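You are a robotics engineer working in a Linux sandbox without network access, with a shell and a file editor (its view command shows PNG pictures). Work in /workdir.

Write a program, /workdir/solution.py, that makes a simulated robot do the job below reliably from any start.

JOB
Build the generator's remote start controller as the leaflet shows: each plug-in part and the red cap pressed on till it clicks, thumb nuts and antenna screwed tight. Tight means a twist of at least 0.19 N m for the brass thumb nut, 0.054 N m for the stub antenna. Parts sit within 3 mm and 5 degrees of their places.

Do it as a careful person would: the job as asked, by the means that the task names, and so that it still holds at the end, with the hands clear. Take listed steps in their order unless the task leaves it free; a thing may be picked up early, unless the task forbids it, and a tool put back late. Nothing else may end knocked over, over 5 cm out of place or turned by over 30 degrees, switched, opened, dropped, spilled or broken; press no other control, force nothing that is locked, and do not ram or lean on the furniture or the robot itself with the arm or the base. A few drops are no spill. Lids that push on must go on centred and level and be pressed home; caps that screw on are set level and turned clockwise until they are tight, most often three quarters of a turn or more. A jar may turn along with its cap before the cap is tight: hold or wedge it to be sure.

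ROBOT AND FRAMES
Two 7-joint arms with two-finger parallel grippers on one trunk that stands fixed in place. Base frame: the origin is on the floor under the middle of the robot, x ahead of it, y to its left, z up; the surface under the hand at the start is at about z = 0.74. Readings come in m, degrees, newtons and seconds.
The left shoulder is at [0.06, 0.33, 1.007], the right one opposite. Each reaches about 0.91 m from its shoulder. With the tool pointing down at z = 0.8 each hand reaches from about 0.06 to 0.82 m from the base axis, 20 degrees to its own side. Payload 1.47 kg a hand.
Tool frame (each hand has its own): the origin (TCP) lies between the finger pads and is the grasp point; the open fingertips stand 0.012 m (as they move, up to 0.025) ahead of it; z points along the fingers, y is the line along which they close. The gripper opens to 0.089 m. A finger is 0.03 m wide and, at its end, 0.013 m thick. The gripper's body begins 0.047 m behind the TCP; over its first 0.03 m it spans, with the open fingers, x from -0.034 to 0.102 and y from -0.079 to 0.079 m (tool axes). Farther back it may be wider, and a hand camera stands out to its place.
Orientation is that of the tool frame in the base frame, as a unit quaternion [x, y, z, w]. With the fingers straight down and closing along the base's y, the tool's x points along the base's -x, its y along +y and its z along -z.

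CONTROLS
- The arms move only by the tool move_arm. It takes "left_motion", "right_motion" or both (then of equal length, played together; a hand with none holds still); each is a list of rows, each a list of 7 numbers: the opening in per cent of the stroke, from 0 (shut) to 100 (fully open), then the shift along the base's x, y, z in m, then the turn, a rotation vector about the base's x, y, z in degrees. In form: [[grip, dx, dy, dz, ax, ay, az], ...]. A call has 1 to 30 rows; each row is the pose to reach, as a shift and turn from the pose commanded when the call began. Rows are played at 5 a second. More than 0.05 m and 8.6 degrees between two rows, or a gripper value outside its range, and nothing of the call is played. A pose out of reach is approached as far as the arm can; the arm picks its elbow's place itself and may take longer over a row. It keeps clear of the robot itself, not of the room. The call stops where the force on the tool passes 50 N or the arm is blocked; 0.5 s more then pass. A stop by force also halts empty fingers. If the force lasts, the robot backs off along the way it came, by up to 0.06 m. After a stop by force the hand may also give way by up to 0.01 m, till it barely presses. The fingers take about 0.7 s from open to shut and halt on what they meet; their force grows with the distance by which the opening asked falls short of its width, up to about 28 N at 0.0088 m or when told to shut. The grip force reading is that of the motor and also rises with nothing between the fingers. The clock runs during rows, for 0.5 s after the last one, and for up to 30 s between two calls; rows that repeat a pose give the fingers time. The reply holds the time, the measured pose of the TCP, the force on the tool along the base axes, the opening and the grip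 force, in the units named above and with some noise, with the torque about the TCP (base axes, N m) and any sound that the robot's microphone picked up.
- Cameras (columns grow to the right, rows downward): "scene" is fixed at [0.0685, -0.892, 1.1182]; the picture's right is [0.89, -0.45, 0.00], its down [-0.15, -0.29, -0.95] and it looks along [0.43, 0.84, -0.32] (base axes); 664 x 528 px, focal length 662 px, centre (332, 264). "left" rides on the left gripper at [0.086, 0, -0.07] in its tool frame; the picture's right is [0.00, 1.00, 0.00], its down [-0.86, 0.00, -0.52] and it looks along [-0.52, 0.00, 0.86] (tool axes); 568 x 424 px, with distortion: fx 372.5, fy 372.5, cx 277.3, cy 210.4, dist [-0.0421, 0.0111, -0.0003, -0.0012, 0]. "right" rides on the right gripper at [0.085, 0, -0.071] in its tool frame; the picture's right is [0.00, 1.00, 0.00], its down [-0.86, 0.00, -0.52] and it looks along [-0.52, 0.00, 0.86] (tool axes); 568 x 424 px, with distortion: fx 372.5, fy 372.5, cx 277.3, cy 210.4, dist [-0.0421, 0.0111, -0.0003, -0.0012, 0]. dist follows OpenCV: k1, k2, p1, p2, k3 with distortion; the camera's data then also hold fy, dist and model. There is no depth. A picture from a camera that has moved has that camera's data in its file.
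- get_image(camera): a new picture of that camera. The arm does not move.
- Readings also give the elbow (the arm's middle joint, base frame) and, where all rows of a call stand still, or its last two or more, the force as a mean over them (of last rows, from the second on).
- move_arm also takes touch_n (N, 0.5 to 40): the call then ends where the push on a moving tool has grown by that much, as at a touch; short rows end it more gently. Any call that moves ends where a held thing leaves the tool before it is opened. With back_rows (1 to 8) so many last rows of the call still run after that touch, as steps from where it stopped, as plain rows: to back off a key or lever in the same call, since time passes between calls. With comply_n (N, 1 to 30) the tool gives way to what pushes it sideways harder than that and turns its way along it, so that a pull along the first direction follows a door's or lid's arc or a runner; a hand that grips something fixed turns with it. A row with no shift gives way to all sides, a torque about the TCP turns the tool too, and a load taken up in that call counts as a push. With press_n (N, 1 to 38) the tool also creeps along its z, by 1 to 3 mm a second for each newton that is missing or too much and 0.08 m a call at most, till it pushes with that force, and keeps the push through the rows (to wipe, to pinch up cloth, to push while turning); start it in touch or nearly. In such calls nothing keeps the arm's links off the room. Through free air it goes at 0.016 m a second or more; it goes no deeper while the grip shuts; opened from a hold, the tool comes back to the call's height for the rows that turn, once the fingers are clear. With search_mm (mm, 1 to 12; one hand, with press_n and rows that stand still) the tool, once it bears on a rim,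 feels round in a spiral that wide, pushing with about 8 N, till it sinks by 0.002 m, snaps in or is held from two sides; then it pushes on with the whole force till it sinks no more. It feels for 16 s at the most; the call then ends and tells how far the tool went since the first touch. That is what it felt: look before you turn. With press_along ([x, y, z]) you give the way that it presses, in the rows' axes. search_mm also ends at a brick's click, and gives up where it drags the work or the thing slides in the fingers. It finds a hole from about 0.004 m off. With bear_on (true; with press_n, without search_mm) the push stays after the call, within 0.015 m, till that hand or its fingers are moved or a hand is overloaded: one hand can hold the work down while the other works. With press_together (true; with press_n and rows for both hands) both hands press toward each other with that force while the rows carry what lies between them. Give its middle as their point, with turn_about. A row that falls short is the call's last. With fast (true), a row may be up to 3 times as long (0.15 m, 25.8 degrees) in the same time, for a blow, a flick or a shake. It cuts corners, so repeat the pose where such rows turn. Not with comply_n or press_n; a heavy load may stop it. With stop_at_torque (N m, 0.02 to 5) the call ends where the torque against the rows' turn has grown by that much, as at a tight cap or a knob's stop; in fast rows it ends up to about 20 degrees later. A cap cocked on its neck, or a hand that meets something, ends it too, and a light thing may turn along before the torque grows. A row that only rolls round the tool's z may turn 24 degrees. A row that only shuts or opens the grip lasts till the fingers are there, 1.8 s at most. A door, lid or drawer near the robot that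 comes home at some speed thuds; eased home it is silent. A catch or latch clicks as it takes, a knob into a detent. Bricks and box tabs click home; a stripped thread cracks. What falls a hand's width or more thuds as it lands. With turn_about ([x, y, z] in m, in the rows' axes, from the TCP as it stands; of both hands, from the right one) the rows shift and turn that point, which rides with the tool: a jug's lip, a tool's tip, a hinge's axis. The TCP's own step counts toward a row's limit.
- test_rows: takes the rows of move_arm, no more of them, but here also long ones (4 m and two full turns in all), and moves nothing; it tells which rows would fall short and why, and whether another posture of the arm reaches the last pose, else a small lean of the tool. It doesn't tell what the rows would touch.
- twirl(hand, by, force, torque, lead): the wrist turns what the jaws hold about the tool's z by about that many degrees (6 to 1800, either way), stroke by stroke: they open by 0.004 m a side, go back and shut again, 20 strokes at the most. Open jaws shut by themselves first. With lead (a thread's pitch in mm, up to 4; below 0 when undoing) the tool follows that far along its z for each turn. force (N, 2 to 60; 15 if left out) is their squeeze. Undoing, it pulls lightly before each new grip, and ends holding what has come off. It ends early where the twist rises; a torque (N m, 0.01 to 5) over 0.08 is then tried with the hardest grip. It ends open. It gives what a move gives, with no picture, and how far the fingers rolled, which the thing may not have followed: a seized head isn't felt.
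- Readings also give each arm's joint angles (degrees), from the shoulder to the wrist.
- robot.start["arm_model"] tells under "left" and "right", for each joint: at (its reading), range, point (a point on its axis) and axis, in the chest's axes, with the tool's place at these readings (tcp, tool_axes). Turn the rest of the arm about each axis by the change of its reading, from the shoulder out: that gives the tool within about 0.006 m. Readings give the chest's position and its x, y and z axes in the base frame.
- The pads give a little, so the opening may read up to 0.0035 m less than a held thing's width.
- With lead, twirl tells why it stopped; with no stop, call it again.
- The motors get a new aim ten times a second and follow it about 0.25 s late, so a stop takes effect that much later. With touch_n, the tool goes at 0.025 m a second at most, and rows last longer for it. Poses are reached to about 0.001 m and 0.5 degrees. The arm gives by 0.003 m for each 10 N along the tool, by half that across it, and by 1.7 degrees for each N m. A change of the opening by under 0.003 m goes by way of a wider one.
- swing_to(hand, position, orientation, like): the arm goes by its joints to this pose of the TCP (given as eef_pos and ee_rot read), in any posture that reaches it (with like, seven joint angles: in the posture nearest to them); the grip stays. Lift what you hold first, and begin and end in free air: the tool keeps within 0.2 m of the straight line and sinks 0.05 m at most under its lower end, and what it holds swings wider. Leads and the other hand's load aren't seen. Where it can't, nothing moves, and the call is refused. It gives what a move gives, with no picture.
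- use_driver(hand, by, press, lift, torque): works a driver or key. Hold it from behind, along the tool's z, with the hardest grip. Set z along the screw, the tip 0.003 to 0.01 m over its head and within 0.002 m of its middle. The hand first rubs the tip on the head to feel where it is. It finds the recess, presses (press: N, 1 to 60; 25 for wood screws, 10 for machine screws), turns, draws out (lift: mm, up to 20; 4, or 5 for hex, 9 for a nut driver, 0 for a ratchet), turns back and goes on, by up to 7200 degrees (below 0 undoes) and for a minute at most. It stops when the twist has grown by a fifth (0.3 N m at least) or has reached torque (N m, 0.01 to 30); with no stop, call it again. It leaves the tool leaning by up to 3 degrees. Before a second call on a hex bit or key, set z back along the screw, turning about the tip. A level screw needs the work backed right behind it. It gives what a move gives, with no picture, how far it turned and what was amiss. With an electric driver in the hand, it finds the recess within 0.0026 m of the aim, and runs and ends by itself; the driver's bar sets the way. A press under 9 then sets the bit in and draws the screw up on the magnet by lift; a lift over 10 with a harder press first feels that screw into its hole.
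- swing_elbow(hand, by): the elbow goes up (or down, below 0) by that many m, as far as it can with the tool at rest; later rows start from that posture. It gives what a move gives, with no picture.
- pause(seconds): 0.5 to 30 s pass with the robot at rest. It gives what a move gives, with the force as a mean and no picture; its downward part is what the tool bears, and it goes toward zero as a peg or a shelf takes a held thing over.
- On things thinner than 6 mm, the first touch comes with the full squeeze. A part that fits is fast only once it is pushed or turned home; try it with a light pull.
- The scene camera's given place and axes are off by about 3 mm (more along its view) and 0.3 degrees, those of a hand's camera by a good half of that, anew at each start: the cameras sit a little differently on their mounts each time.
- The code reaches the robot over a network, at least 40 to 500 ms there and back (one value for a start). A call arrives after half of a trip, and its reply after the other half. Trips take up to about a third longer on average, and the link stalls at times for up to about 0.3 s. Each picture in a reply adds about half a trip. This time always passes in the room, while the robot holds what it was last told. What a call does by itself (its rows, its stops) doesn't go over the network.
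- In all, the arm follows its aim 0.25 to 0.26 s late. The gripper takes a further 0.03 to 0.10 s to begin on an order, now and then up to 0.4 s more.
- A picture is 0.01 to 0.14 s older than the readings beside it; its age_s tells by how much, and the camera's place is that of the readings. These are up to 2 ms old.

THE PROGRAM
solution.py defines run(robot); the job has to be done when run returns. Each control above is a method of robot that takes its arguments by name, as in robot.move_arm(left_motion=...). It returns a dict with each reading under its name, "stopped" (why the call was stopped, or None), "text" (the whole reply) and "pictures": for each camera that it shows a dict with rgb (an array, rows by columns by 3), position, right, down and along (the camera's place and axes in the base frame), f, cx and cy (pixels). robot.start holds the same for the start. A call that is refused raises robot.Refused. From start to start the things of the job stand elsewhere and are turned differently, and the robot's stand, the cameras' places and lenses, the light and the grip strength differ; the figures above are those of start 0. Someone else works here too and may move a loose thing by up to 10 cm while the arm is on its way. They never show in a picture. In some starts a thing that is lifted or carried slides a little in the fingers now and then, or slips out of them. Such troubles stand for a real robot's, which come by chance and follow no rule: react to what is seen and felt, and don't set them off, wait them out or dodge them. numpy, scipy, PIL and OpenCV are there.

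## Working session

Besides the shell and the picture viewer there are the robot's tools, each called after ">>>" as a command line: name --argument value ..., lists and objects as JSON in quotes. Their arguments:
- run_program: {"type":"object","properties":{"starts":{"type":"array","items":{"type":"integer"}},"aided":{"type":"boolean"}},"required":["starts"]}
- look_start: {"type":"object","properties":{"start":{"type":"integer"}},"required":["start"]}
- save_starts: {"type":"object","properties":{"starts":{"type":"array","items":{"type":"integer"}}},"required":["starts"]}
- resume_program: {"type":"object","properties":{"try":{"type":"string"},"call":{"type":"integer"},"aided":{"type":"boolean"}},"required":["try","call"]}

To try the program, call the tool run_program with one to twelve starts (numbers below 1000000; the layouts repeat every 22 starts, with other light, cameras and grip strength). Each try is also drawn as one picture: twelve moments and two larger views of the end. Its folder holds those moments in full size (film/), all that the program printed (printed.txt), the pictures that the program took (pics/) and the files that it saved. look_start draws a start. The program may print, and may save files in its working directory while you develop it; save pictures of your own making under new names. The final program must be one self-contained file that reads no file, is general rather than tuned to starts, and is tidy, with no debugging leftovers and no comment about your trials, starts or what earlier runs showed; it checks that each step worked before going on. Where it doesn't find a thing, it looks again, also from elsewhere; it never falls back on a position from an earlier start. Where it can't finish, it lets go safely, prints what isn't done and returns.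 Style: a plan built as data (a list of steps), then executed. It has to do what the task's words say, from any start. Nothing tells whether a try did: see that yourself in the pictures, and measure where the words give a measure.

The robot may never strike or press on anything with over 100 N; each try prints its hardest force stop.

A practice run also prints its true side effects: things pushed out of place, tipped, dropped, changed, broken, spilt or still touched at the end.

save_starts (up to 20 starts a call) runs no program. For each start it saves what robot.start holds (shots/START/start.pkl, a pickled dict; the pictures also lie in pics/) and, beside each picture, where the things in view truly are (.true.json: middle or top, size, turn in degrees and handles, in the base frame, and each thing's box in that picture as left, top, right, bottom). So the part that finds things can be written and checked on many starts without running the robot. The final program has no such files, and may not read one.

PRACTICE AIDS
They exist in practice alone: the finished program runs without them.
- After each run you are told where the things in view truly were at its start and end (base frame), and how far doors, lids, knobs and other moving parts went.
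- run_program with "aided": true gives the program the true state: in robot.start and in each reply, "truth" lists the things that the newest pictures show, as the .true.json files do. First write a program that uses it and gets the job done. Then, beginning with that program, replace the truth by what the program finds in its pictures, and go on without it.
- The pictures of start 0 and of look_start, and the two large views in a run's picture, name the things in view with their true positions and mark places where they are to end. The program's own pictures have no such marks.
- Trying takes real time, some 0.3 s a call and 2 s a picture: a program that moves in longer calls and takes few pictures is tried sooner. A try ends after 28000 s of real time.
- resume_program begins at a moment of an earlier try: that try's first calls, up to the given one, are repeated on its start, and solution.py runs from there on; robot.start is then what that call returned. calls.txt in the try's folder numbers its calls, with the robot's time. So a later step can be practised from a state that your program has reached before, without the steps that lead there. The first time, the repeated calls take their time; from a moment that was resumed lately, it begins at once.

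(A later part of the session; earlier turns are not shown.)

View /workdir/v/sc0.png

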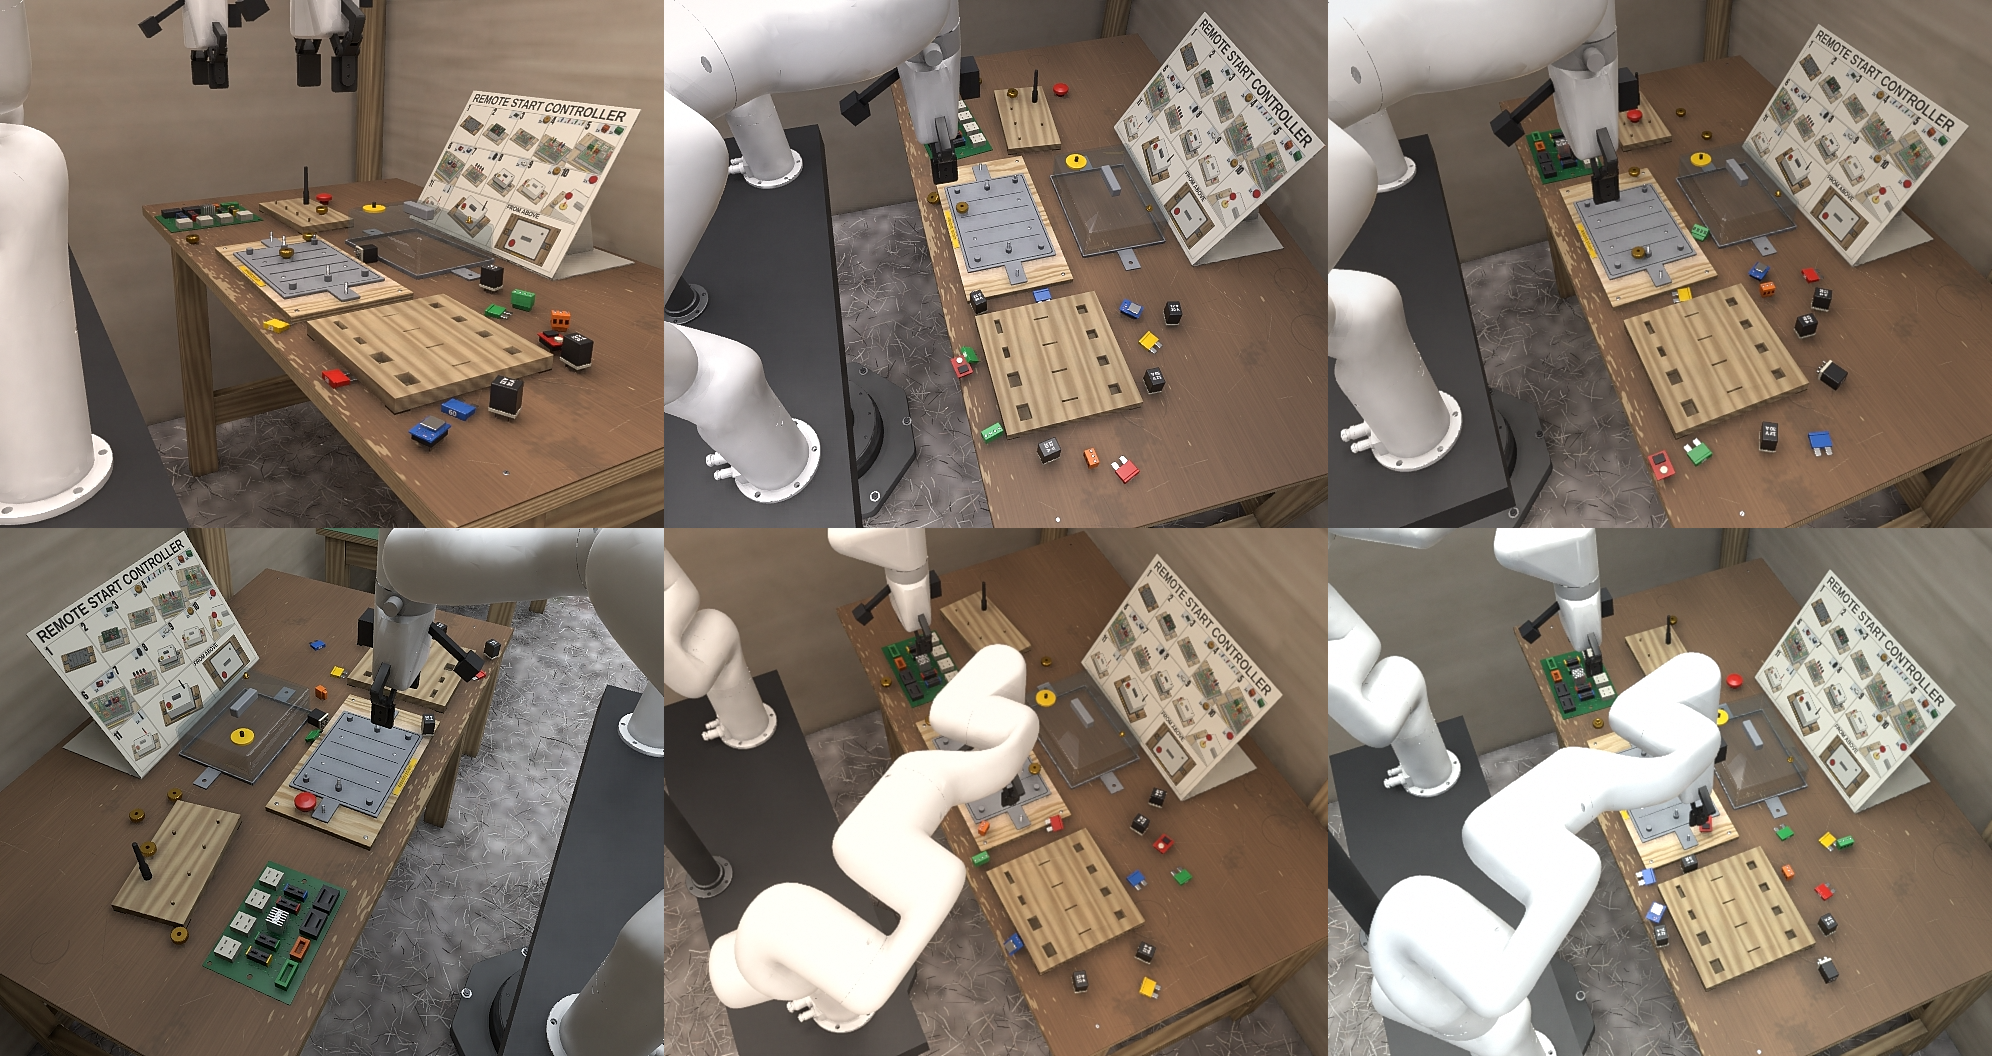

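View /workdir/v/leaf.png

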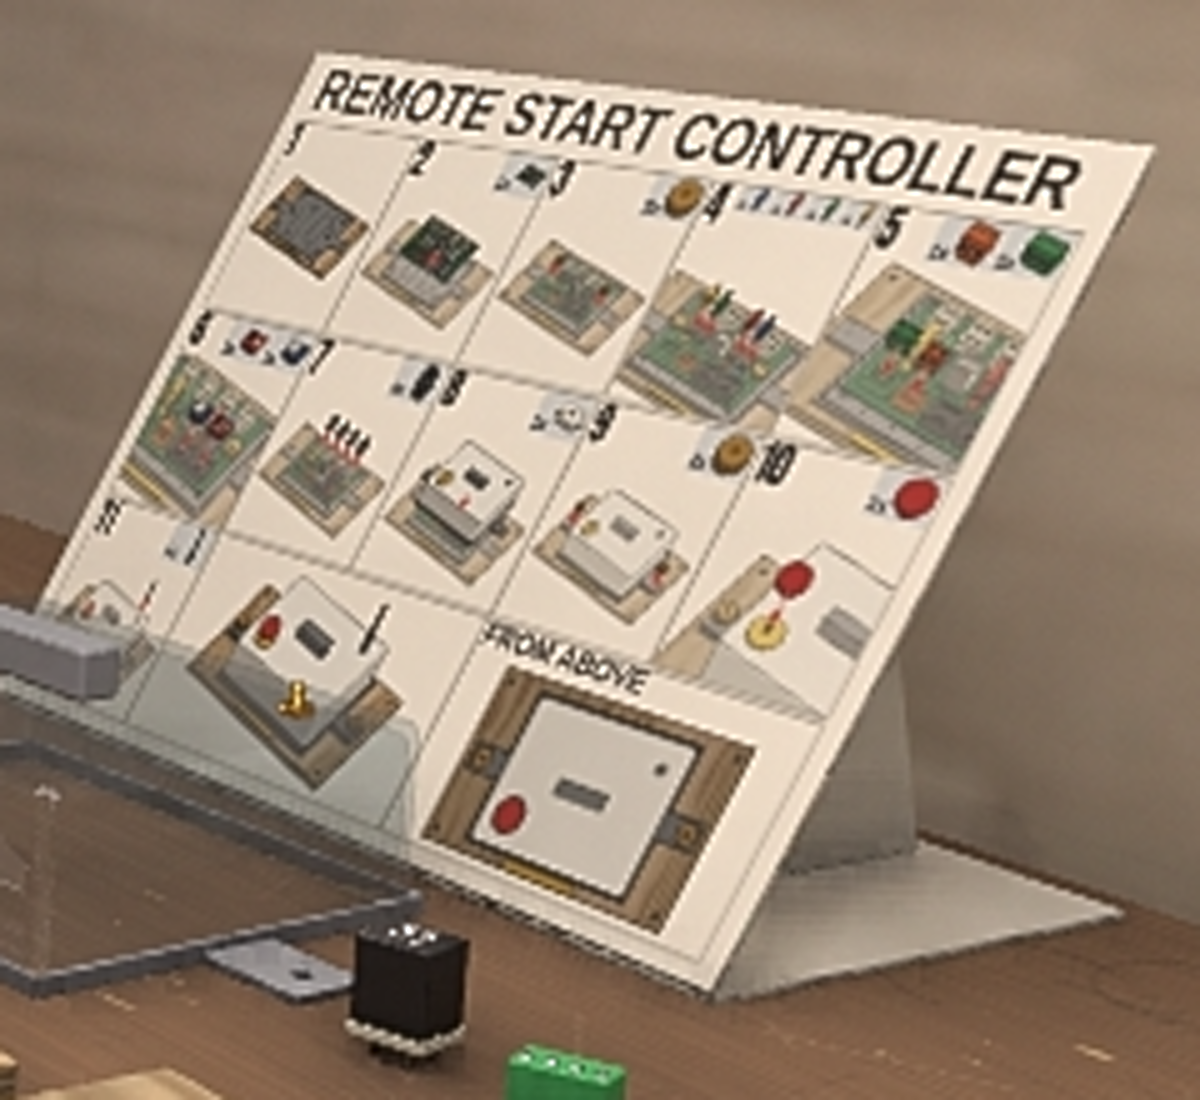

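View /workdir/v/sc1.png

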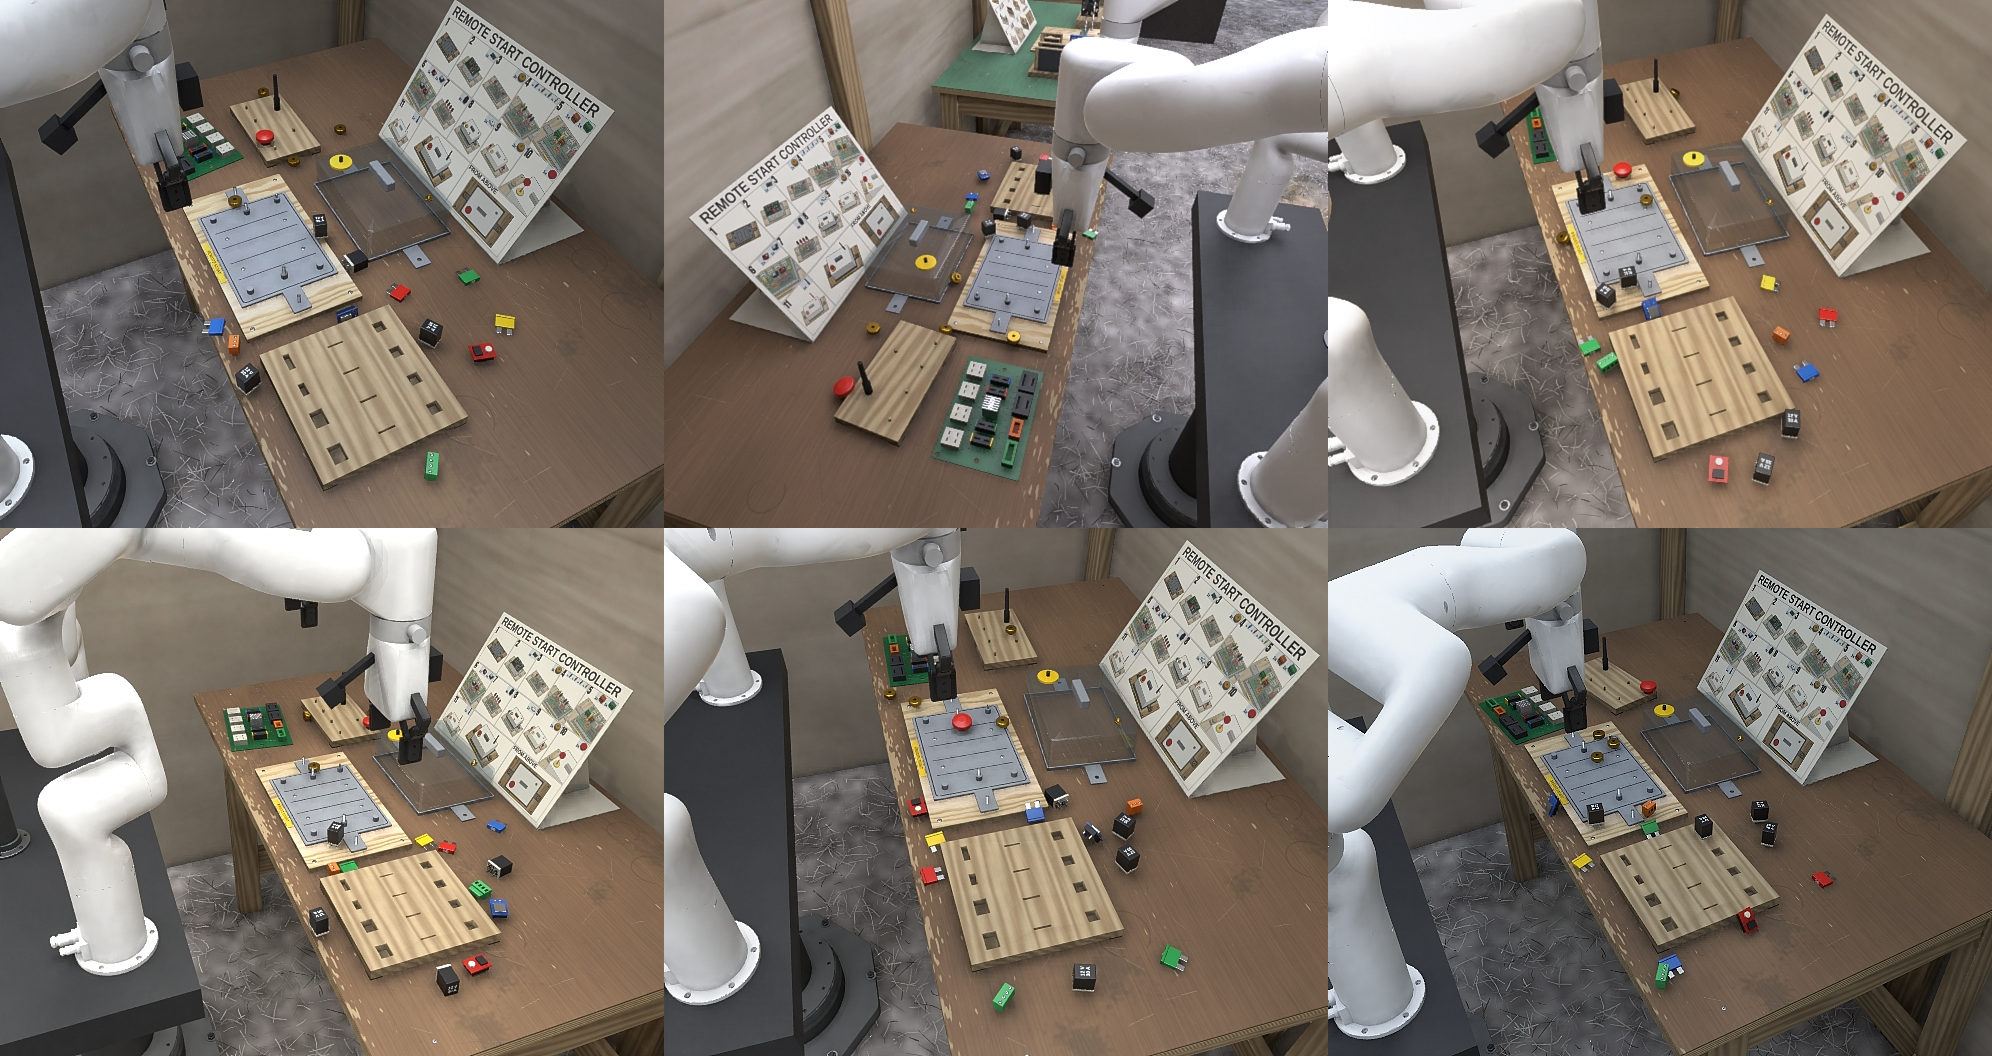

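```bash
cd /workdir; python3 -c "
import json,pickle
for i in range(24):
    th={}
    L=[]
    for c in ['scene','left','right']:
        for t in json.load(open(f'shots/{i}/pics/000_{c}.true.json'))['things']:
            k=(t['name'],tuple(t.get('centre',t.get('top'))))
            th[k]=t
    d=pickle.load(open(f'shots/{i}/start.pkl','rb'))
    print('==',i,d['left_eef_pos'],d['right_eef_pos'],d['chest position'], d['pictures']['left']['f'], d['pictures']['right']['f'])
    if i<2: print(set(k for t in th.values() for k in t))
    s=''
    for k,t in th.items():
        n=''.join(w[0] for w in t['name'].split())
        s+='%s(%.0f,%.0f,%.0f|%d,%d) '%(n,*[1000*x for x in k[1]],t['yaw'],t['tilt'])
    print(s)
"
```

```text
== 0 [0.4044, 0.2256, 1.0467] [0.4407, -0.1417, 1.0662] [-0.0, -0.0001, 1.0069] 372.5 372.5
{'tilt', 'size', 'box', 'name', 'centre', 'yaw', 'foot_top_z'}
cb(454,464,755|-179,0) cc(725,62,785|-87,0) cr(647,-394,760|-2,0) cr(721,-150,760|-165,0) cr(615,61,754|87,90) cr(502,-438,760|30,0) ybf(377,-125,744|-155,87) gbf(672,-228,744|120,87) rbf(383,-293,744|-179,87) bbf(468,-409,744|-158,87) gtb(715,-227,753|114,0) otb(709,-306,753|-39,0) bwm(404,-443,750|-158,0) rtm(659,-346,750|-101,0) sa(669,423,800|-88,0) rmc(736,469,752|96,0) 
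== 1 [0.3679, 0.1347, 1.0964] [0.3727, -0.1204, 1.1014] [0.0, 0.0002, 1.007] 372.5 372.5
{'tilt', 'size', 'box', 'name', 'centre', 'yaw', 'foot_top_z'}
cb(458,362,755|-82,0) cc(719,37,785|-91,0) cr(733,-246,760|-13,0) cr(649,-357,760|178,0) cr(412,-141,760|11,0) cr(453,-424,760|-82,0) ybf(681,-283,744|121,87) gbf(379,-234,752|-169,46) rbf(557,-470,744|-69,87) bbf(530,-148,744|-90,87) gtb(379,-375,753|-165,0) otb(511,-448,753|-87,0) bwm(671,-215,750|136,0) rtm(358,-252,750|99,0) sa(675,398,800|-96,0) rmc(753,433,752|-77,0) 
== 2 [0.4573, 0.0714, 1.0419] [0.3729, -0.2739, 1.0784] [-0.0001, -0.0001, 1.0071] 372.5 372.5
cb(443,265,755|-92,0) cc(720,-45,785|-92,0) cr(672,-392,760|-94,0) cr(728,-353,760|-128,0) cr(664,-480,751|-98,90) cr(517,-541,760|149,0) ybf(517,-240,744|-14,87) gbf(421,-514,744|-78,87) rbf(760,-284,744|174,87) bbf(588,-570,744|73,87) gtb(613,-110,749|-52,62) otb(657,-293,753|-7,0) bwm(667,-247,750|-147,0) rtm(364,-519,750|-90,0) sa(666,374,800|-92,0) rmc(633,305,770|-72,0) 
== 3 [0.4522, 0.0989, 1.0025] [0.4105, -0.3328, 1.0292] [-0.0001, 0.0, 1.0068] 372.5 372.5
cb(511,363,755|-88,0) cc(777,17,785|-92,0) cr(457,-127,772|-153,0) cr(419,-451,760|60,0) cr(550,-467,760|74,0) cr(666,-76,751|53,90) ybf(701,-242,744|6,87) gbf(651,-27,753|-180,122) rbf(428,-368,744|-121,87) bbf(798,-320,744|150,87) gtb(595,-198,753|113,0) otb(699,-152,751|-45,90) bwm(683,-487,750|-104,0) rtm(700,-377,752|66,79) sa(731,386,800|-80,0) rmc(580,146,764|18,0) 
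== 4 [0.4233, 0.1874, 1.0064] [0.4244, -0.1847, 1.0142] [0.0002, -0.0001, 1.007] 372.5 372.5
cb(475,325,755|-90,0) cc(707,0,785|-88,0) cr(576,-490,760|39,0) cr(705,-258,760|-153,0) cr(769,-219,760|-137,0) cr(444,-487,760|-16,0) ybf(556,-546,744|131,87) gbf(726,-380,744|-82,87) rbf(553,-179,753|85,90) bbf(644,-355,744|101,87) gtb(386,-192,753|-177,0) otb(417,-138,765|39,0) bwm(372,-374,755|-1,49) rtm(727,-312,750|-160,0) sa(674,424,800|-82,0) rmc(559,160,764|140,0) 
== 5 [0.4026, 0.2282, 1.0591] [0.4451, -0.1275, 1.0541] [-0.0001, -0.0001, 1.007] 372.5 372.5
cb(442,459,755|-92,0) cc(706,100,785|-93,0) cr(614,-385,754|179,90) cr(473,-100,760|-94,0) cr(655,-314,760|-176,0) cr(365,-215,760|170,0) ybf(757,-154,744|109,87) gbf(684,-96,744|-82,87) rbf(696,-245,744|-169,87) bbf(388,-86,750|77,87) gtb(779,-173,753|-3,0) otb(642,-188,753|-90,0) bwm(376,-165,750|-137,0) rtm(540,-30,762|67,0) sa(678,479,800|-90,0) rmc(772,306,752|-71,0) 
== 6 [0.4438, 0.1313, 1.0115] [0.3885, -0.2516, 1.0756] [0.0, -0.0, 1.0071] 372.5 372.5
cb(520,254,755|-80,0) cc(777,-93,785|-91,0) cr(642,-120,772|-15,0) cr(420,-349,760|-70,0) cr(697,-395,760|-150,0) cr(667,-202,751|-90,90) ybf(819,-421,744|51,87) gbf(827,-308,744|-89,87) rbf(704,-287,744|-67,87) bbf(408,-223,744|-29,87) gtb(587,-573,753|53,0) otb(424,-279,753|-115,0) bwm(603,-299,752|0,79) rtm(752,-453,750|-16,0) sa(725,275,800|-90,0) rmc(656,173,770|33,0) 
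== 7 [0.4369, 0.1527, 1.0068] [0.4306, -0.2981, 1.0157] [-0.0001, 0.0001, 1.0072] 372.5 372.5
cb(511,319,755|-89,0) cc(765,0,785|-90,0) cr(643,-111,772|-47,0) cr(571,-160,772|71,0) cr(635,-200,751|150,90) cr(669,-472,760|51,0) ybf(429,-398,744|-108,87) gbf(414,-196,744|67,87) rbf(586,-502,744|-4,87) bbf(734,-264,744|98,87) gtb(719,-199,753|89,0) otb(497,-191,747|-176,90) bwm(730,-354,750|129,0) rtm(533,-488,750|-121,0) sa(718,350,800|-95,0) rmc(763,352,755|-9,16) 
== 8 [0.3697, 0.129, 1.1012] [0.3941, -0.2427, 1.069] [0.0, 0.0002, 1.007] 372.5 372.5
cb(456,310,755|-96,0) cc(707,-43,785|-94,0) cr(600,-506,760|-28,0) cr(415,-204,772|-148,0) cr(534,-552,760|141,0) cr(462,-178,772|85,0) ybf(700,-253,744|145,87) gbf(366,-266,744|-82,87) rbf(756,-351,744|58,87) bbf(672,-427,744|-83,87) gtb(383,-317,753|17,0) otb(660,-363,753|122,0) bwm(480,-240,754|92,38) rtm(478,-529,750|63,0) sa(705,361,800|-87,0) rmc(541,105,764|-179,0) 
== 9 [0.5086, 0.0795, 1.0782] [0.472, -0.4273, 1.0796] [0.0, -0.0001, 1.0069] 372.5 372.5
cb(453,269,755|82,0) cc(735,-74,785|-90,0) cr(363,-415,760|-176,0) cr(463,-227,772|136,0) cr(500,-582,754|-2,90) cr(705,-388,751|11,90) ybf(624,-273,744|-77,87) gbf(464,-295,744|-88,87) rbf(657,-297,744|-133,87) bbf(775,-273,744|-154,87) gtb(646,-426,747|-77,90) otb(431,-300,753|89,0) bwm(649,-481,750|67,0) rtm(554,-574,750|-176,0) sa(675,275,800|-90,0) rmc(690,142,770|-144,0) 
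== 10 [0.4917, 0.2083, 0.9938] [0.4179, -0.1992, 1.0726] [-0.0001, 0.0001, 1.007] 372.5 372.5
cb(458,347,755|-93,0) cc(719,25,785|-96,0) cr(694,-259,760|33,0) cr(673,-322,760|-162,0) cr(616,-159,751|-91,90) cr(538,-492,760|72,0) ybf(397,-199,744|-84,87) gbf(675,-488,744|137,87) rbf(378,-262,744|-175,87) bbf(567,-181,753|89,122) gtb(430,-489,753|-138,0) otb(732,-217,753|-174,0) bwm(642,-254,755|-159,64) rtm(379,-123,750|-87,0) sa(685,418,800|-91,0) rmc(497,56,772|-47,10) 
== 11 [0.439, 0.1468, 1.062] [0.4128, -0.2096, 1.0651] [0.0001, -0.0001, 1.007] 372.5 372.5
cb(490,305,755|-83,0) cc(764,-3,785|-93,0) cr(636,-247,773|-180,0) cr(756,-244,760|70,0) cr(737,-304,760|-46,0) cr(480,-128,772|-102,0) ybf(424,-205,744|108,87) gbf(563,-186,749|91,58) rbf(771,-423,744|-176,87) bbf(457,-468,744|-89,87) gtb(432,-485,753|-128,0) otb(577,-149,765|23,0) bwm(429,-46,755|2,64) rtm(597,-450,754|95,45) sa(723,383,800|-77,0) rmc(767,240,770|-115,0) 
== 12 [0.3835, 0.0794, 1.0547] [0.3972, -0.3868, 1.0409] [0.0, 0.0, 1.0071] 372.5 372.5
cb(419,301,755|109,0) cc(682,-81,785|-90,0) cr(497,-298,760|-179,0) cr(585,-427,760|-5,0) cr(388,-230,772|-2,0) cr(542,-602,751|167,90) ybf(732,-426,744|-126,87) gbf(301,-407,744|-10,87) rbf(704,-318,744|-73,87) bbf(329,-250,750|0,81) gtb(321,-47,753|23,0) otb(651,-380,753|-102,0) bwm(516,-557,750|90,0) rtm(429,-564,750|177,0) sa(625,275,800|-90,0) rmc(516,-173,770|-157,0) 
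== 13 [0.3899, 0.0356, 1.0671] [0.416, -0.3493, 1.0498] [0.0001, -0.0, 1.0071] 372.5 372.5
cb(454,235,755|-80,0) cc(730,-98,785|-87,0) cr(668,-464,760|29,0) cr(498,-581,760|-32,0) cr(444,-238,772|15,0) cr(749,-314,760|121,0) ybf(517,-287,749|89,107) gbf(793,-350,744|-88,87) rbf(561,-576,744|-2,87) bbf(377,-448,744|84,87) gtb(397,-565,753|155,0) otb(712,-401,753|-38,0) bwm(659,-566,750|-170,0) rtm(384,-290,750|-110,0) sa(690,294,800|-93,0) rmc(594,59,764|-90,0) 
== 14 [0.4544, 0.087, 1.0313] [0.447, -0.3502, 1.033] [0.0001, 0.0001, 1.007] 372.5 372.5
cb(512,320,755|-93,0) cc(767,-60,785|-87,0) cr(634,-551,751|-100,90) cr(709,-302,751|-77,90) cr(552,-552,760|-103,0) cr(548,-246,751|-85,90) ybf(425,-221,744|-82,87) gbf(492,-550,744|-152,87) rbf(624,-242,744|-12,87) bbf(428,-366,744|97,87) gtb(805,-265,753|-111,0) otb(687,-262,753|154,0) bwm(765,-322,750|106,0) rtm(725,-376,750|-52,0) sa(764,339,800|-97,0) rmc(519,-7,770|-113,0) 
== 15 [0.4363, 0.1541, 1.0524] [0.5322, -0.2747, 1.0046] [0.0001, 0.0001, 1.0072] 372.5 372.5
cb(521,291,755|-79,0) cc(772,-85,785|-91,0) cr(688,-465,760|-138,0) cr(593,-513,760|156,0) cr(717,-290,751|-61,90) cr(426,-338,760|101,0) ybf(781,-387,744|-97,87) gbf(770,-301,744|-111,87) rbf(700,-404,744|48,87) bbf(421,-152,744|48,87) gtb(529,-244,753|49,0) otb(657,-547,753|5,0) bwm(428,-226,750|-60,0) rtm(460,-507,750|68,0) sa(786,302,800|-72,0) rmc(777,386,752|-28,0) 
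== 16 [0.4309, 0.1685, 1.044] [0.4108, -0.2133, 1.0529] [-0.0001, 0.0, 1.007] 372.5 372.5
cb(485,441,755|95,0) cc(722,39,785|-93,0) cr(369,-294,760|33,0) cr(399,-439,751|156,90) cr(645,-181,760|118,0) cr(735,-224,760|-154,0) ybf(640,-347,744|-63,87) gbf(372,18,744|-41,87) rbf(384,-226,744|0,87) bbf(762,-296,744|-135,87) gtb(491,-146,747|-173,90) otb(505,-448,753|-40,0) bwm(703,-326,750|170,0) rtm(399,-152,751|-167,180) sa(694,465,800|-68,0) rmc(646,499,770|132,0) 
== 17 [0.4519, 0.0998, 0.9952] [0.4122, -0.2101, 1.075] [0.0001, -0.0, 1.0069] 372.5 372.5
cb(312,278,755|-170,0) cc(565,0,785|-90,0) cr(310,-502,760|14,0) cr(342,-203,760|-89,0) cr(587,-187,760|99,0) cr(242,-481,760|105,0) ybf(225,-318,744|83,87) gbf(416,-484,744|-116,87) rbf(573,-413,744|115,87) bbf(518,-286,744|39,87) gtb(504,-440,753|76,0) otb(224,-206,753|18,0) bwm(584,-278,750|61,0) rtm(273,-161,762|111,0) sa(532,369,800|-89,0) rmc(498,154,752|117,180) 
== 18 [0.457, 0.0734, 1.0137] [0.4962, -0.3259, 1.0277] [-0.0, -0.0, 1.0069] 372.5 372.5
cb(511,297,755|-92,0) cc(773,-48,785|-93,0) cr(674,-537,760|-167,0) cr(627,-193,772|-49,0) cr(707,-390,760|131,0) cr(560,-245,758|90,52) ybf(766,-268,744|97,87) gbf(580,-555,744|22,87) rbf(833,-408,744|165,87) bbf(836,-318,744|-155,87) gtb(673,-248,753|-84,0) otb(515,-198,765|5,0) bwm(737,-304,750|169,0) rtm(520,-534,750|146,0) sa(703,366,800|-91,0) rmc(478,-7,770|-44,0) 
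== 19 [0.4965, 0.1969, 0.9945] [0.4415, -0.1397, 1.0005] [-0.0, -0.0, 1.0068] 372.5 372.5
cb(511,363,755|-77,0) cc(773,-3,785|-90,0) cr(530,-192,758|-180,71) cr(773,-201,760|-157,0) cr(703,-288,760|-102,0) cr(683,-479,760|-28,0) ybf(715,-187,744|-51,87) gbf(418,-130,744|-81,87) rbf(436,-209,744|158,87) bbf(407,34,744|-10,87) gtb(567,-470,747|-26,90) otb(562,-502,753|-177,0) bwm(474,-154,762|-28,0) rtm(427,-454,750|-57,0) sa(715,391,800|-81,0) rmc(816,405,752|24,0) 
== 20 [0.4552, 0.0832, 1.0462] [0.4965, -0.2932, 1.0048] [0.0, 0.0, 1.0069] 372.5 372.5
cb(512,356,755|-81,0) cc(772,4,785|-91,0) cr(697,-198,760|-157,0) cr(772,-247,760|25,0) cr(751,-351,760|147,0) cr(692,-432,760|-13,0) ybf(710,-276,744|-130,87) gbf(468,-194,744|175,87) rbf(552,-494,744|-77,87) bbf(628,-196,744|104,87) gtb(578,-143,765|-113,0) otb(562,-199,753|-75,0) bwm(483,-130,762|158,0) rtm(695,-381,750|81,0) sa(707,383,800|-86,0) rmc(789,256,752|-110,0) 
== 21 [0.4777, 0.13, 1.0443] [0.3976, -0.2369, 1.0864] [-0.0001, 0.0001, 1.0069] 372.5 372.5
cb(432,337,755|97,0) cc(687,1,785|-90,0) cr(563,-472,760|94,0) cr(644,-246,760|172,0) cr(322,-330,751|88,90) cr(426,-490,760|59,0) ybf(350,-430,744|21,87) gbf(553,-149,750|180,110) rbf(746,-220,744|162,87) bbf(343,-266,744|139,87) gtb(594,-10,753|-87,180) otb(643,-296,753|112,0) bwm(357,-364,757|-39,57) rtm(487,-127,762|-120,0) sa(716,360,800|-114,0) rmc(499,6,770|154,0) 
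== 22 [0.3613, 0.1507, 1.0849] [0.4292, -0.1731, 1.037] [-0.0001, 0.0001, 1.0071] 372.5 372.5
cb(454,464,755|-179,0) cc(725,62,785|-87,0) cr(647,-394,760|-2,0) cr(721,-150,760|-165,0) cr(615,61,754|87,90) cr(502,-438,760|30,0) ybf(377,-125,744|-155,87) gbf(672,-228,744|120,87) rbf(383,-293,744|-179,87) bbf(468,-409,744|-158,87) gtb(715,-227,753|114,0) otb(709,-306,753|-39,0) bwm(404,-443,750|-158,0) rtm(659,-346,750|-101,0) sa(669,423,800|-88,0) rmc(736,469,752|96,0) 
== 23 [0.4028, 0.2275, 1.0641] [0.422, -0.19, 1.0344] [-0.0, 0.0, 1.007] 372.5 372.5
cb(458,362,755|-82,0) cc(719,37,785|-91,0) cr(733,-246,760|-13,0) cr(649,-357,760|178,0) cr(412,-141,760|11,0) cr(453,-424,760|-82,0) ybf(681,-283,744|121,87) gbf(379,-234,752|-169,46) rbf(557,-470,744|-69,87) bbf(530,-148,744|-90,87) gtb(379,-375,753|-165,0) otb(511,-448,753|-87,0) bwm(671,-215,750|136,0) rtm(358,-252,750|99,0) sa(675,398,800|-96,0) rmc(753,433,752|-77,0) 
```

View /workdir/v/sc2.png

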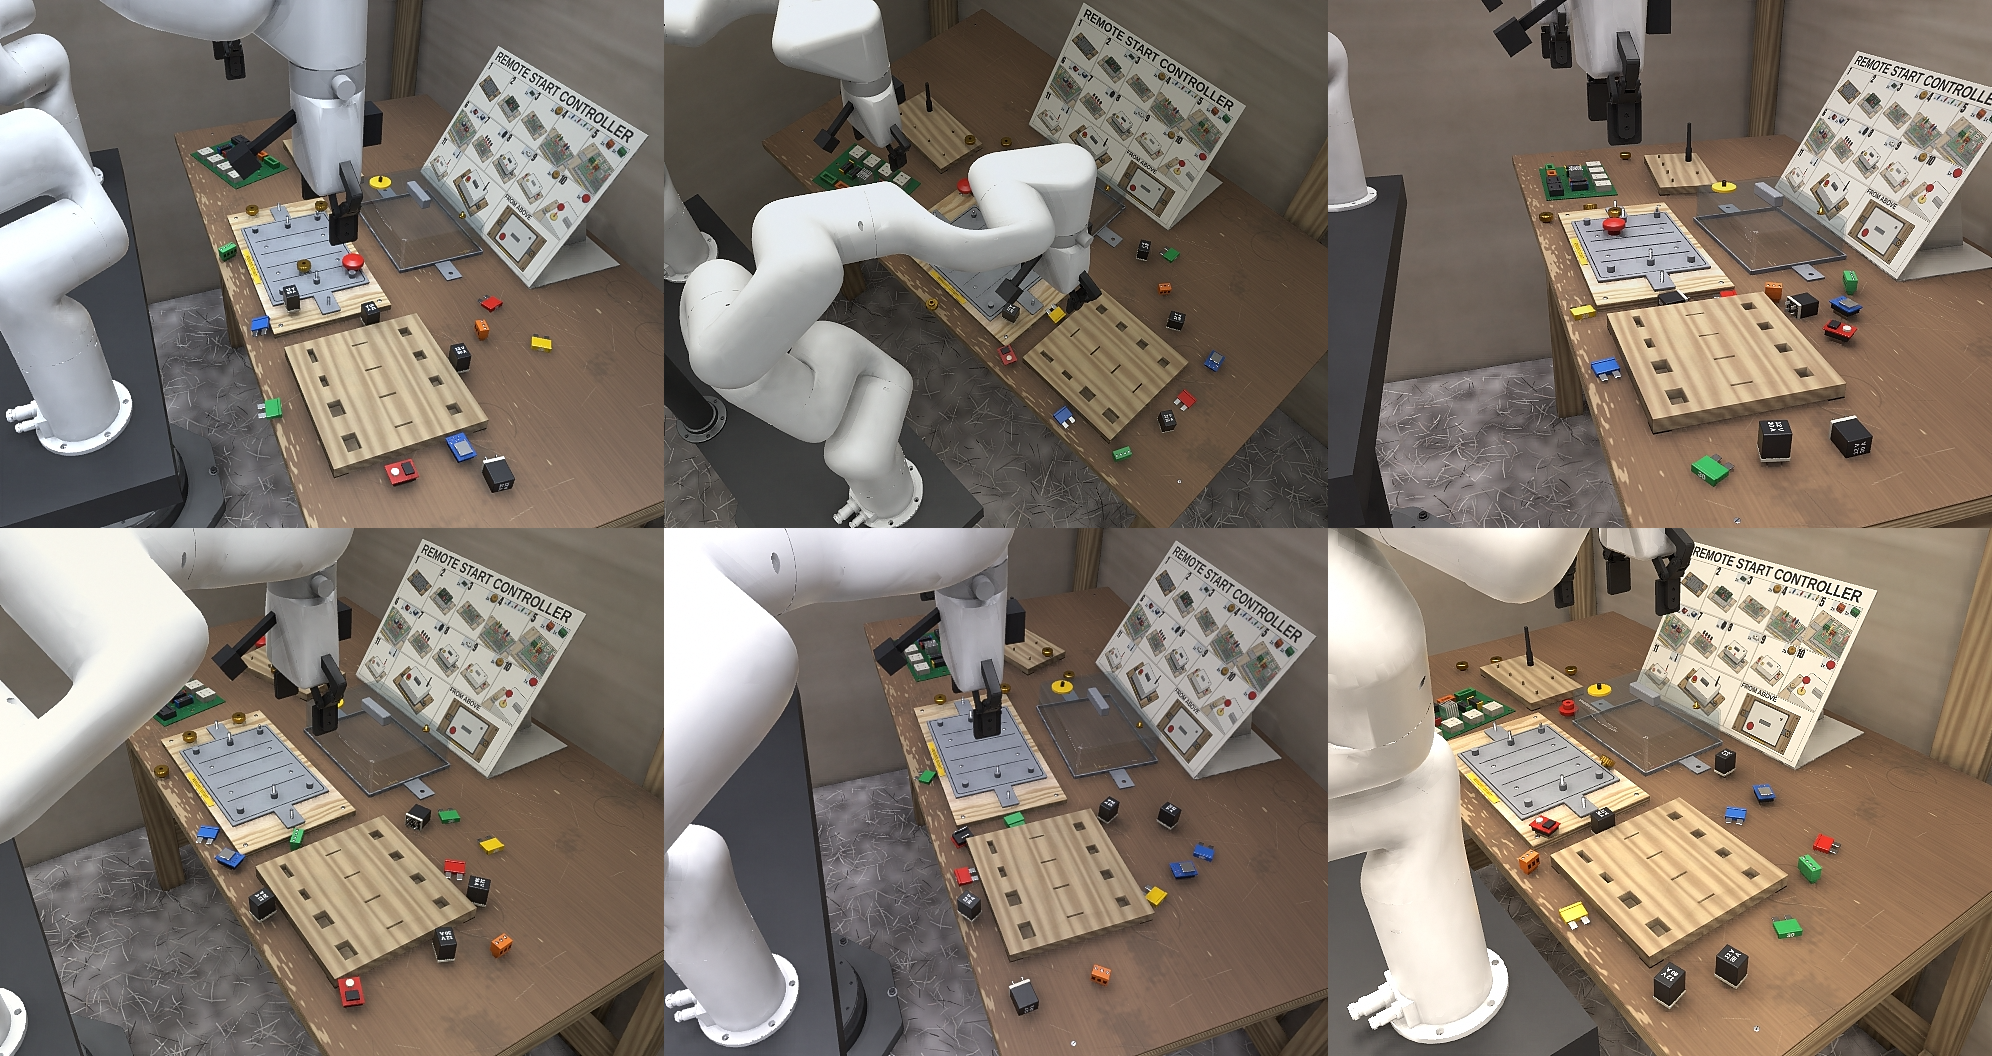

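View /workdir/v/sc3.png

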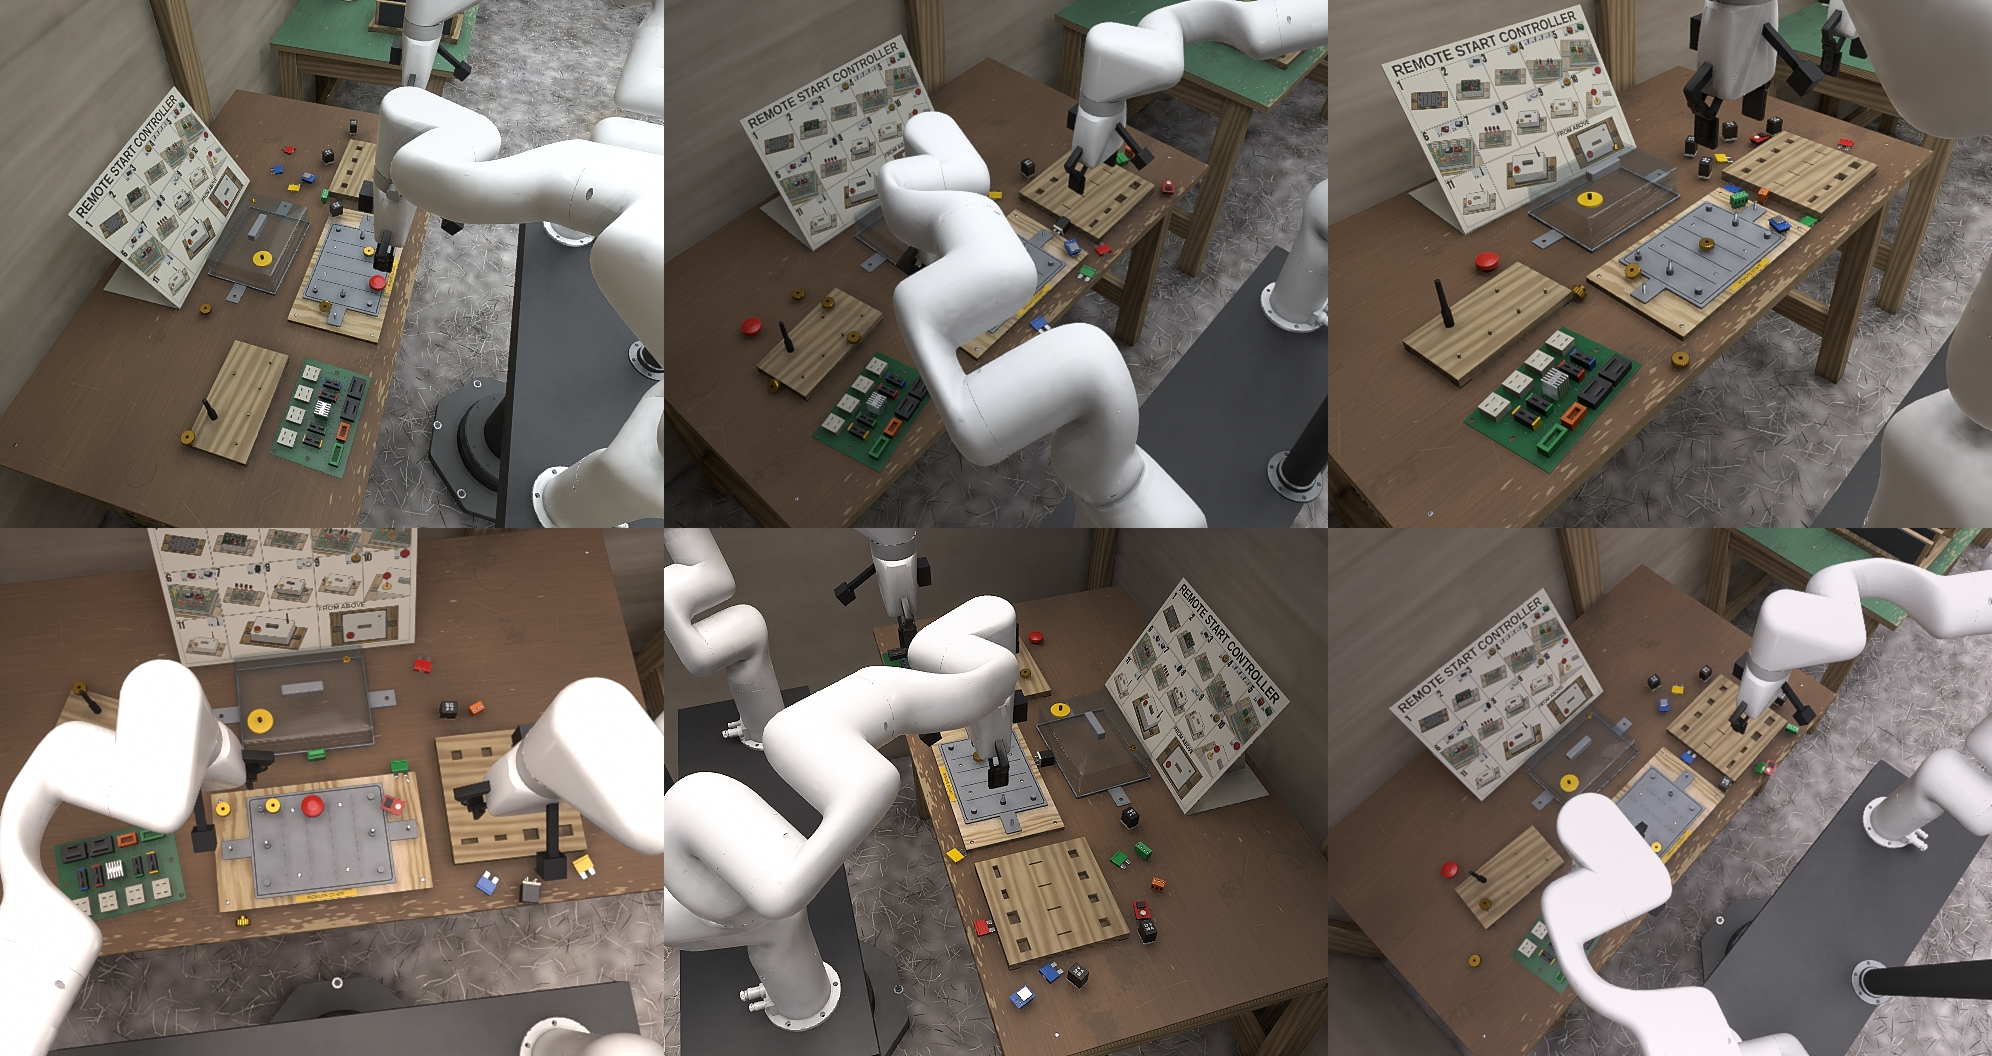

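```bash
cd /workdir; cat > solution.py <<'EOF'
import numpy as np, time, pickle, os
from scipy.spatial.transform import Rotation as Rot
from PIL import Image

def cam_pose(target, dist, elev, az):
    # camera looking at target; az: direction of view in the plane; elev: degrees below horizontal
    a=np.array([np.cos(np.radians(elev))*np.cos(np.radians(az)),np.cos(np.radians(elev))*np.sin(np.radians(az)),-np.sin(np.radians(elev))])
    r=np.array([-np.sin(np.radians(az)),np.cos(np.radians(az)),0])
    d=np.cross(a,r)
    Ct=np.array([[0,1,0],[-0.8563,0,-0.5166],[-0.5166,0,0.8563]]).T
    R=np.array([r,d,a]).T@Ct.T
    p=np.array(target)-dist*a-R@np.array([0.086,0,-0.07])
    return p,Rot.from_matrix(R).as_quat()

def run(robot):
    print(os.getcwd(), os.listdir('.'), os.cpu_count())
    print([m for m in dir(robot) if not m.startswith('_')])
    t=time.time()
    r=robot.move_arm(left_motion=[[100,0,0.02,0,0,0,0]])
    print('move',time.time()-t, list(r.keys()), list(r['pictures'].keys()))
    print(r['text'])
    print(r.get('truth'))
    def look(h,*a):
        p,q=cam_pose(*a)
        t=time.time()
        try:
            r=robot.swing_to(hand=h,position=list(map(float,p)),orientation=list(map(float,q)))
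        except robot.Refused as e:
            print('refused',a,e); return
        t1=time.time()
        r2=robot.get_image(camera=h)
        print(a,p.round(3),r['stopped'],r['time_s'],r[h+'_joint angles'],t1-t,time.time()-t1)
        return r2
    r=look('left',[0.454,0.464,0.75],0.26,90,0)
    print(r['text'])
    look('left',[0.454,0.464,0.75],0.22,60,0)
    look('left',[0.50,0.06,0.75],0.32,90,0)
    look('left',[0.70,0.40,0.75],0.25,60,0)
    look('left',[0.72,0.06,0.8],0.30,60,0)
    look('left',[0.93,0.18,0.98],0.26,35,0)
    look('left',[0.93,0.0,0.98],0.26,35,0)
    look('left',[0.88,0.18,0.88],0.26,35,0)
    look('left',[0.88,0.0,0.88],0.26,35,0)
    look('left',[0.45,0.40,0.75],0.4,60,0)
    look('right',[0.68,-0.22,0.75],0.2,60,0)
    look('right',[0.66,-0.36,0.75],0.2,60,0)
    look('right',[0.45,-0.43,0.75],0.2,60,0)
    look('right',[0.52,-0.27,0.75],0.3,90,0)
EOF
```

```text
(no output)
```

>>> run_program --starts '[0]' --aided true

```text
start 0: the program ran to its end; ended at 33 s after 26 calls; force stops 0; side effects: none; picture: runs/003_start0/film.png
truly, at the start (base frame, m): circuit board middle [0.454, 0.464, 0.755], turned -179.0 degrees; clear cover middle [0.725, 0.062, 0.785], turned -87.0 degrees; cube relay middle [0.647, -0.394, 0.76], turned -2.0 degrees; cube relay middle [0.721, -0.15, 0.76], turned -165.0 degrees; cube relay middle [0.615, 0.061, 0.754], turned 87.0 degrees; cube relay middle [0.502, -0.438, 0.76], turned 30.0 degrees; yellow blade fuse middle [0.377, -0.125, 0.744], turned -155.0 degrees; green blade fuse middle [0.672, -0.228, 0.744], turned 120.0 degrees; red blade fuse middle [0.383, -0.293, 0.744], turned -179.0 degrees; blue blade fuse middle [0.468, -0.409, 0.744], turned -158.0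 degrees; green terminal block middle [0.715, -0.227, 0.753], turned 114.0 degrees; orange terminal block middle [0.709, -0.306, 0.753], turned -39.0 degrees; blue wireless module middle [0.404, -0.443, 0.75], turned -158.0 degrees; red timer module middle [0.659, -0.346, 0.75], turned -101.0 degrees; stub antenna middle [0.669, 0.423, 0.8], turned -88.0 degrees; red mushroom cap middle [0.736, 0.469, 0.752], turned 96.0 degrees
truly, at the end (base frame, m): circuit board middle [0.454, 0.464, 0.755], turned -179.0 degrees; clear cover middle [0.725, 0.062, 0.785], turned -87.0 degrees; cube relay middle [0.647, -0.394, 0.76], turned -2.0 degrees; cube relay middle [0.721, -0.15, 0.76], turned -165.0 degrees; cube relay middle [0.615, 0.061, 0.754], turned 87.0 degrees; cube relay middle [0.502, -0.438, 0.76], turned 30.0 degrees; yellow blade fuse middle [0.377, -0.125, 0.744], turned -155.0 degrees; green blade fuse middle [0.672, -0.228, 0.744], turned 120.0 degrees; red blade fuse middle [0.383, -0.293, 0.744], turned -179.0 degrees; blue blade fuse middle [0.468, -0.409, 0.744], turned -158.0 degrees; green terminal block middle [0.715, -0.227, 0.753], turned 114.0 degrees; orange terminal block middle [0.709, -0.306, 0.753], turned -39.0 degrees; blue wireless module middle [0.404, -0.443, 0.75], turned -158.0 degrees; red timer module middle [0.659, -0.346, 0.75], turned -101.0 degrees; stub antenna middle [0.669, 0.423, 0.8], turned -88.0 degrees; red mushroom cap middle [0.736, 0.469, 0.752], turned 96.0 degrees
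op_z': [0.74, 0.766]}, {'name': 'blue wireless module', 'centre': [0.404, -0.443, 0.75], 'size': [0.036, 0.026, 0.021], 'yaw': -158.0, 'tilt': 0, 'foot_top_z': [0.74, 0.761]}, {'name': 'red timer module', 'centre': [0.659, -0.346, 0.75], 'size': [0.036, 0.026, 0.021], 'yaw': -101.0, 'tilt': 0, 'foot_top_z': [0.74, 0.761]}, {'name': 'stub antenna', 'centre': [0.669, 0.423, 0.8], 'size': [0.014, 0.014, 0.085], 'yaw': -88.0, 'tilt': 0, 'foot_top_z': [0.758, 0.843]}, {'name': 'red mushroom cap', 'centre': [0.736, 0.469, 0.752], 'size': [0.038, 0.038, 0.024], 'yaw': 96.0, 'tilt': 0, 'foot_top_z': [0.74, 0.764]}]
([0.454, 0.464, 0.75], 0.26, 90, 0) [0.491 0.464 0.906] None 4.9 [-64.9, 80.3, 101.8, 87.0, -64.9, 129.8, -148.9] 4.451018810272217 1.7453241348266602
taken
([0.454, 0.464, 0.75], 0.22, 60, 0) [0.429 0.464 0.869] None 7.0 [-103.4, 80.7, 105.3, 133.5, -72.1, 95.5, -148.1] 2.348726749420166 1.3244104385375977
([0.5, 0.06, 0.75], 0.32, 90, 0) [0.537 0.06  0.966] None 10.8 [-2.9, 79.2, 109.5, 46.3, -67.3, 131.0, -120.7] 4.18443489074707 1.9134526252746582
([0.7, 0.4, 0.75], 0.25, 60, 0) [0.66  0.4   0.895] None 13.0 [-55.3, 69.2, 88.1, 82.4, -68.5, 92.0, -153.1] 2.157909393310547 1.2546372413635254
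([0.72, 0.06, 0.8], 0.3, 60, 0) [0.655 0.06  0.988] None 15.4 [2.2, 48.7, 47.0, 52.5, -32.6, 90.7, -142.4] 2.4136648178100586 1.4278652667999268
refused ([0.93, 0.18, 0.98], 0.26, 35, 0) it found no way there; nothing moved
refused ([0.93, 0.0, 0.98], 0.26, 35, 0) it found no way there; nothing moved
([0.88, 0.18, 0.88], 0.26, 35, 0) [0.774 0.18  1.   ] None 18.3 [-12.5, 41.9, 41.6, 68.9, -39.4, 57.7, -148.5] 2.4864985942840576 1.4707229137420654
refused ([0.88, 0.0, 0.88], 0.26, 35, 0) it found no way there; nothing moved
([0.45, 0.4, 0.75], 0.4, 60, 0) [0.335 0.4   1.025] None 21.4 [40.2, -51.9, -37.0, 138.7, -27.9, 87.9, -163.5] 2.553002119064331 1.5459213256835938
([0.68, -0.22, 0.75], 0.2, 60, 0) [ 0.665 -0.22   0.852] None 24.9 [-30.8, 53.9, 61.5, 83.5, -47.8, 72.7, -143.8] 3.100876569747925 1.22564697265625
([0.66, -0.36, 0.75], 0.2, 60, 0) [ 0.645 -0.36   0.852] None 26.7 [-55.9, 72.6, 87.3, 90.5, -71.9, 88.3, -146.2] 1.5117313861846924 1.610518455505371
([0.45, -0.43, 0.75], 0.2, 60, 0) [ 0.435 -0.43   0.852] None 29.5 [-102.5, 69.3, 100.3, 136.3, -67.8, 82.9, -145.9] 2.830134153366089 1.2765452861785889
([0.52, -0.27, 0.75], 0.3, 90, 0) [ 0.557 -0.27   0.946] None 32.8 [-33.4, 59.3, 75.9, 67.5, -39.4, 116.7, -145.6] 3.358006477355957 1.6982405185699463
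```

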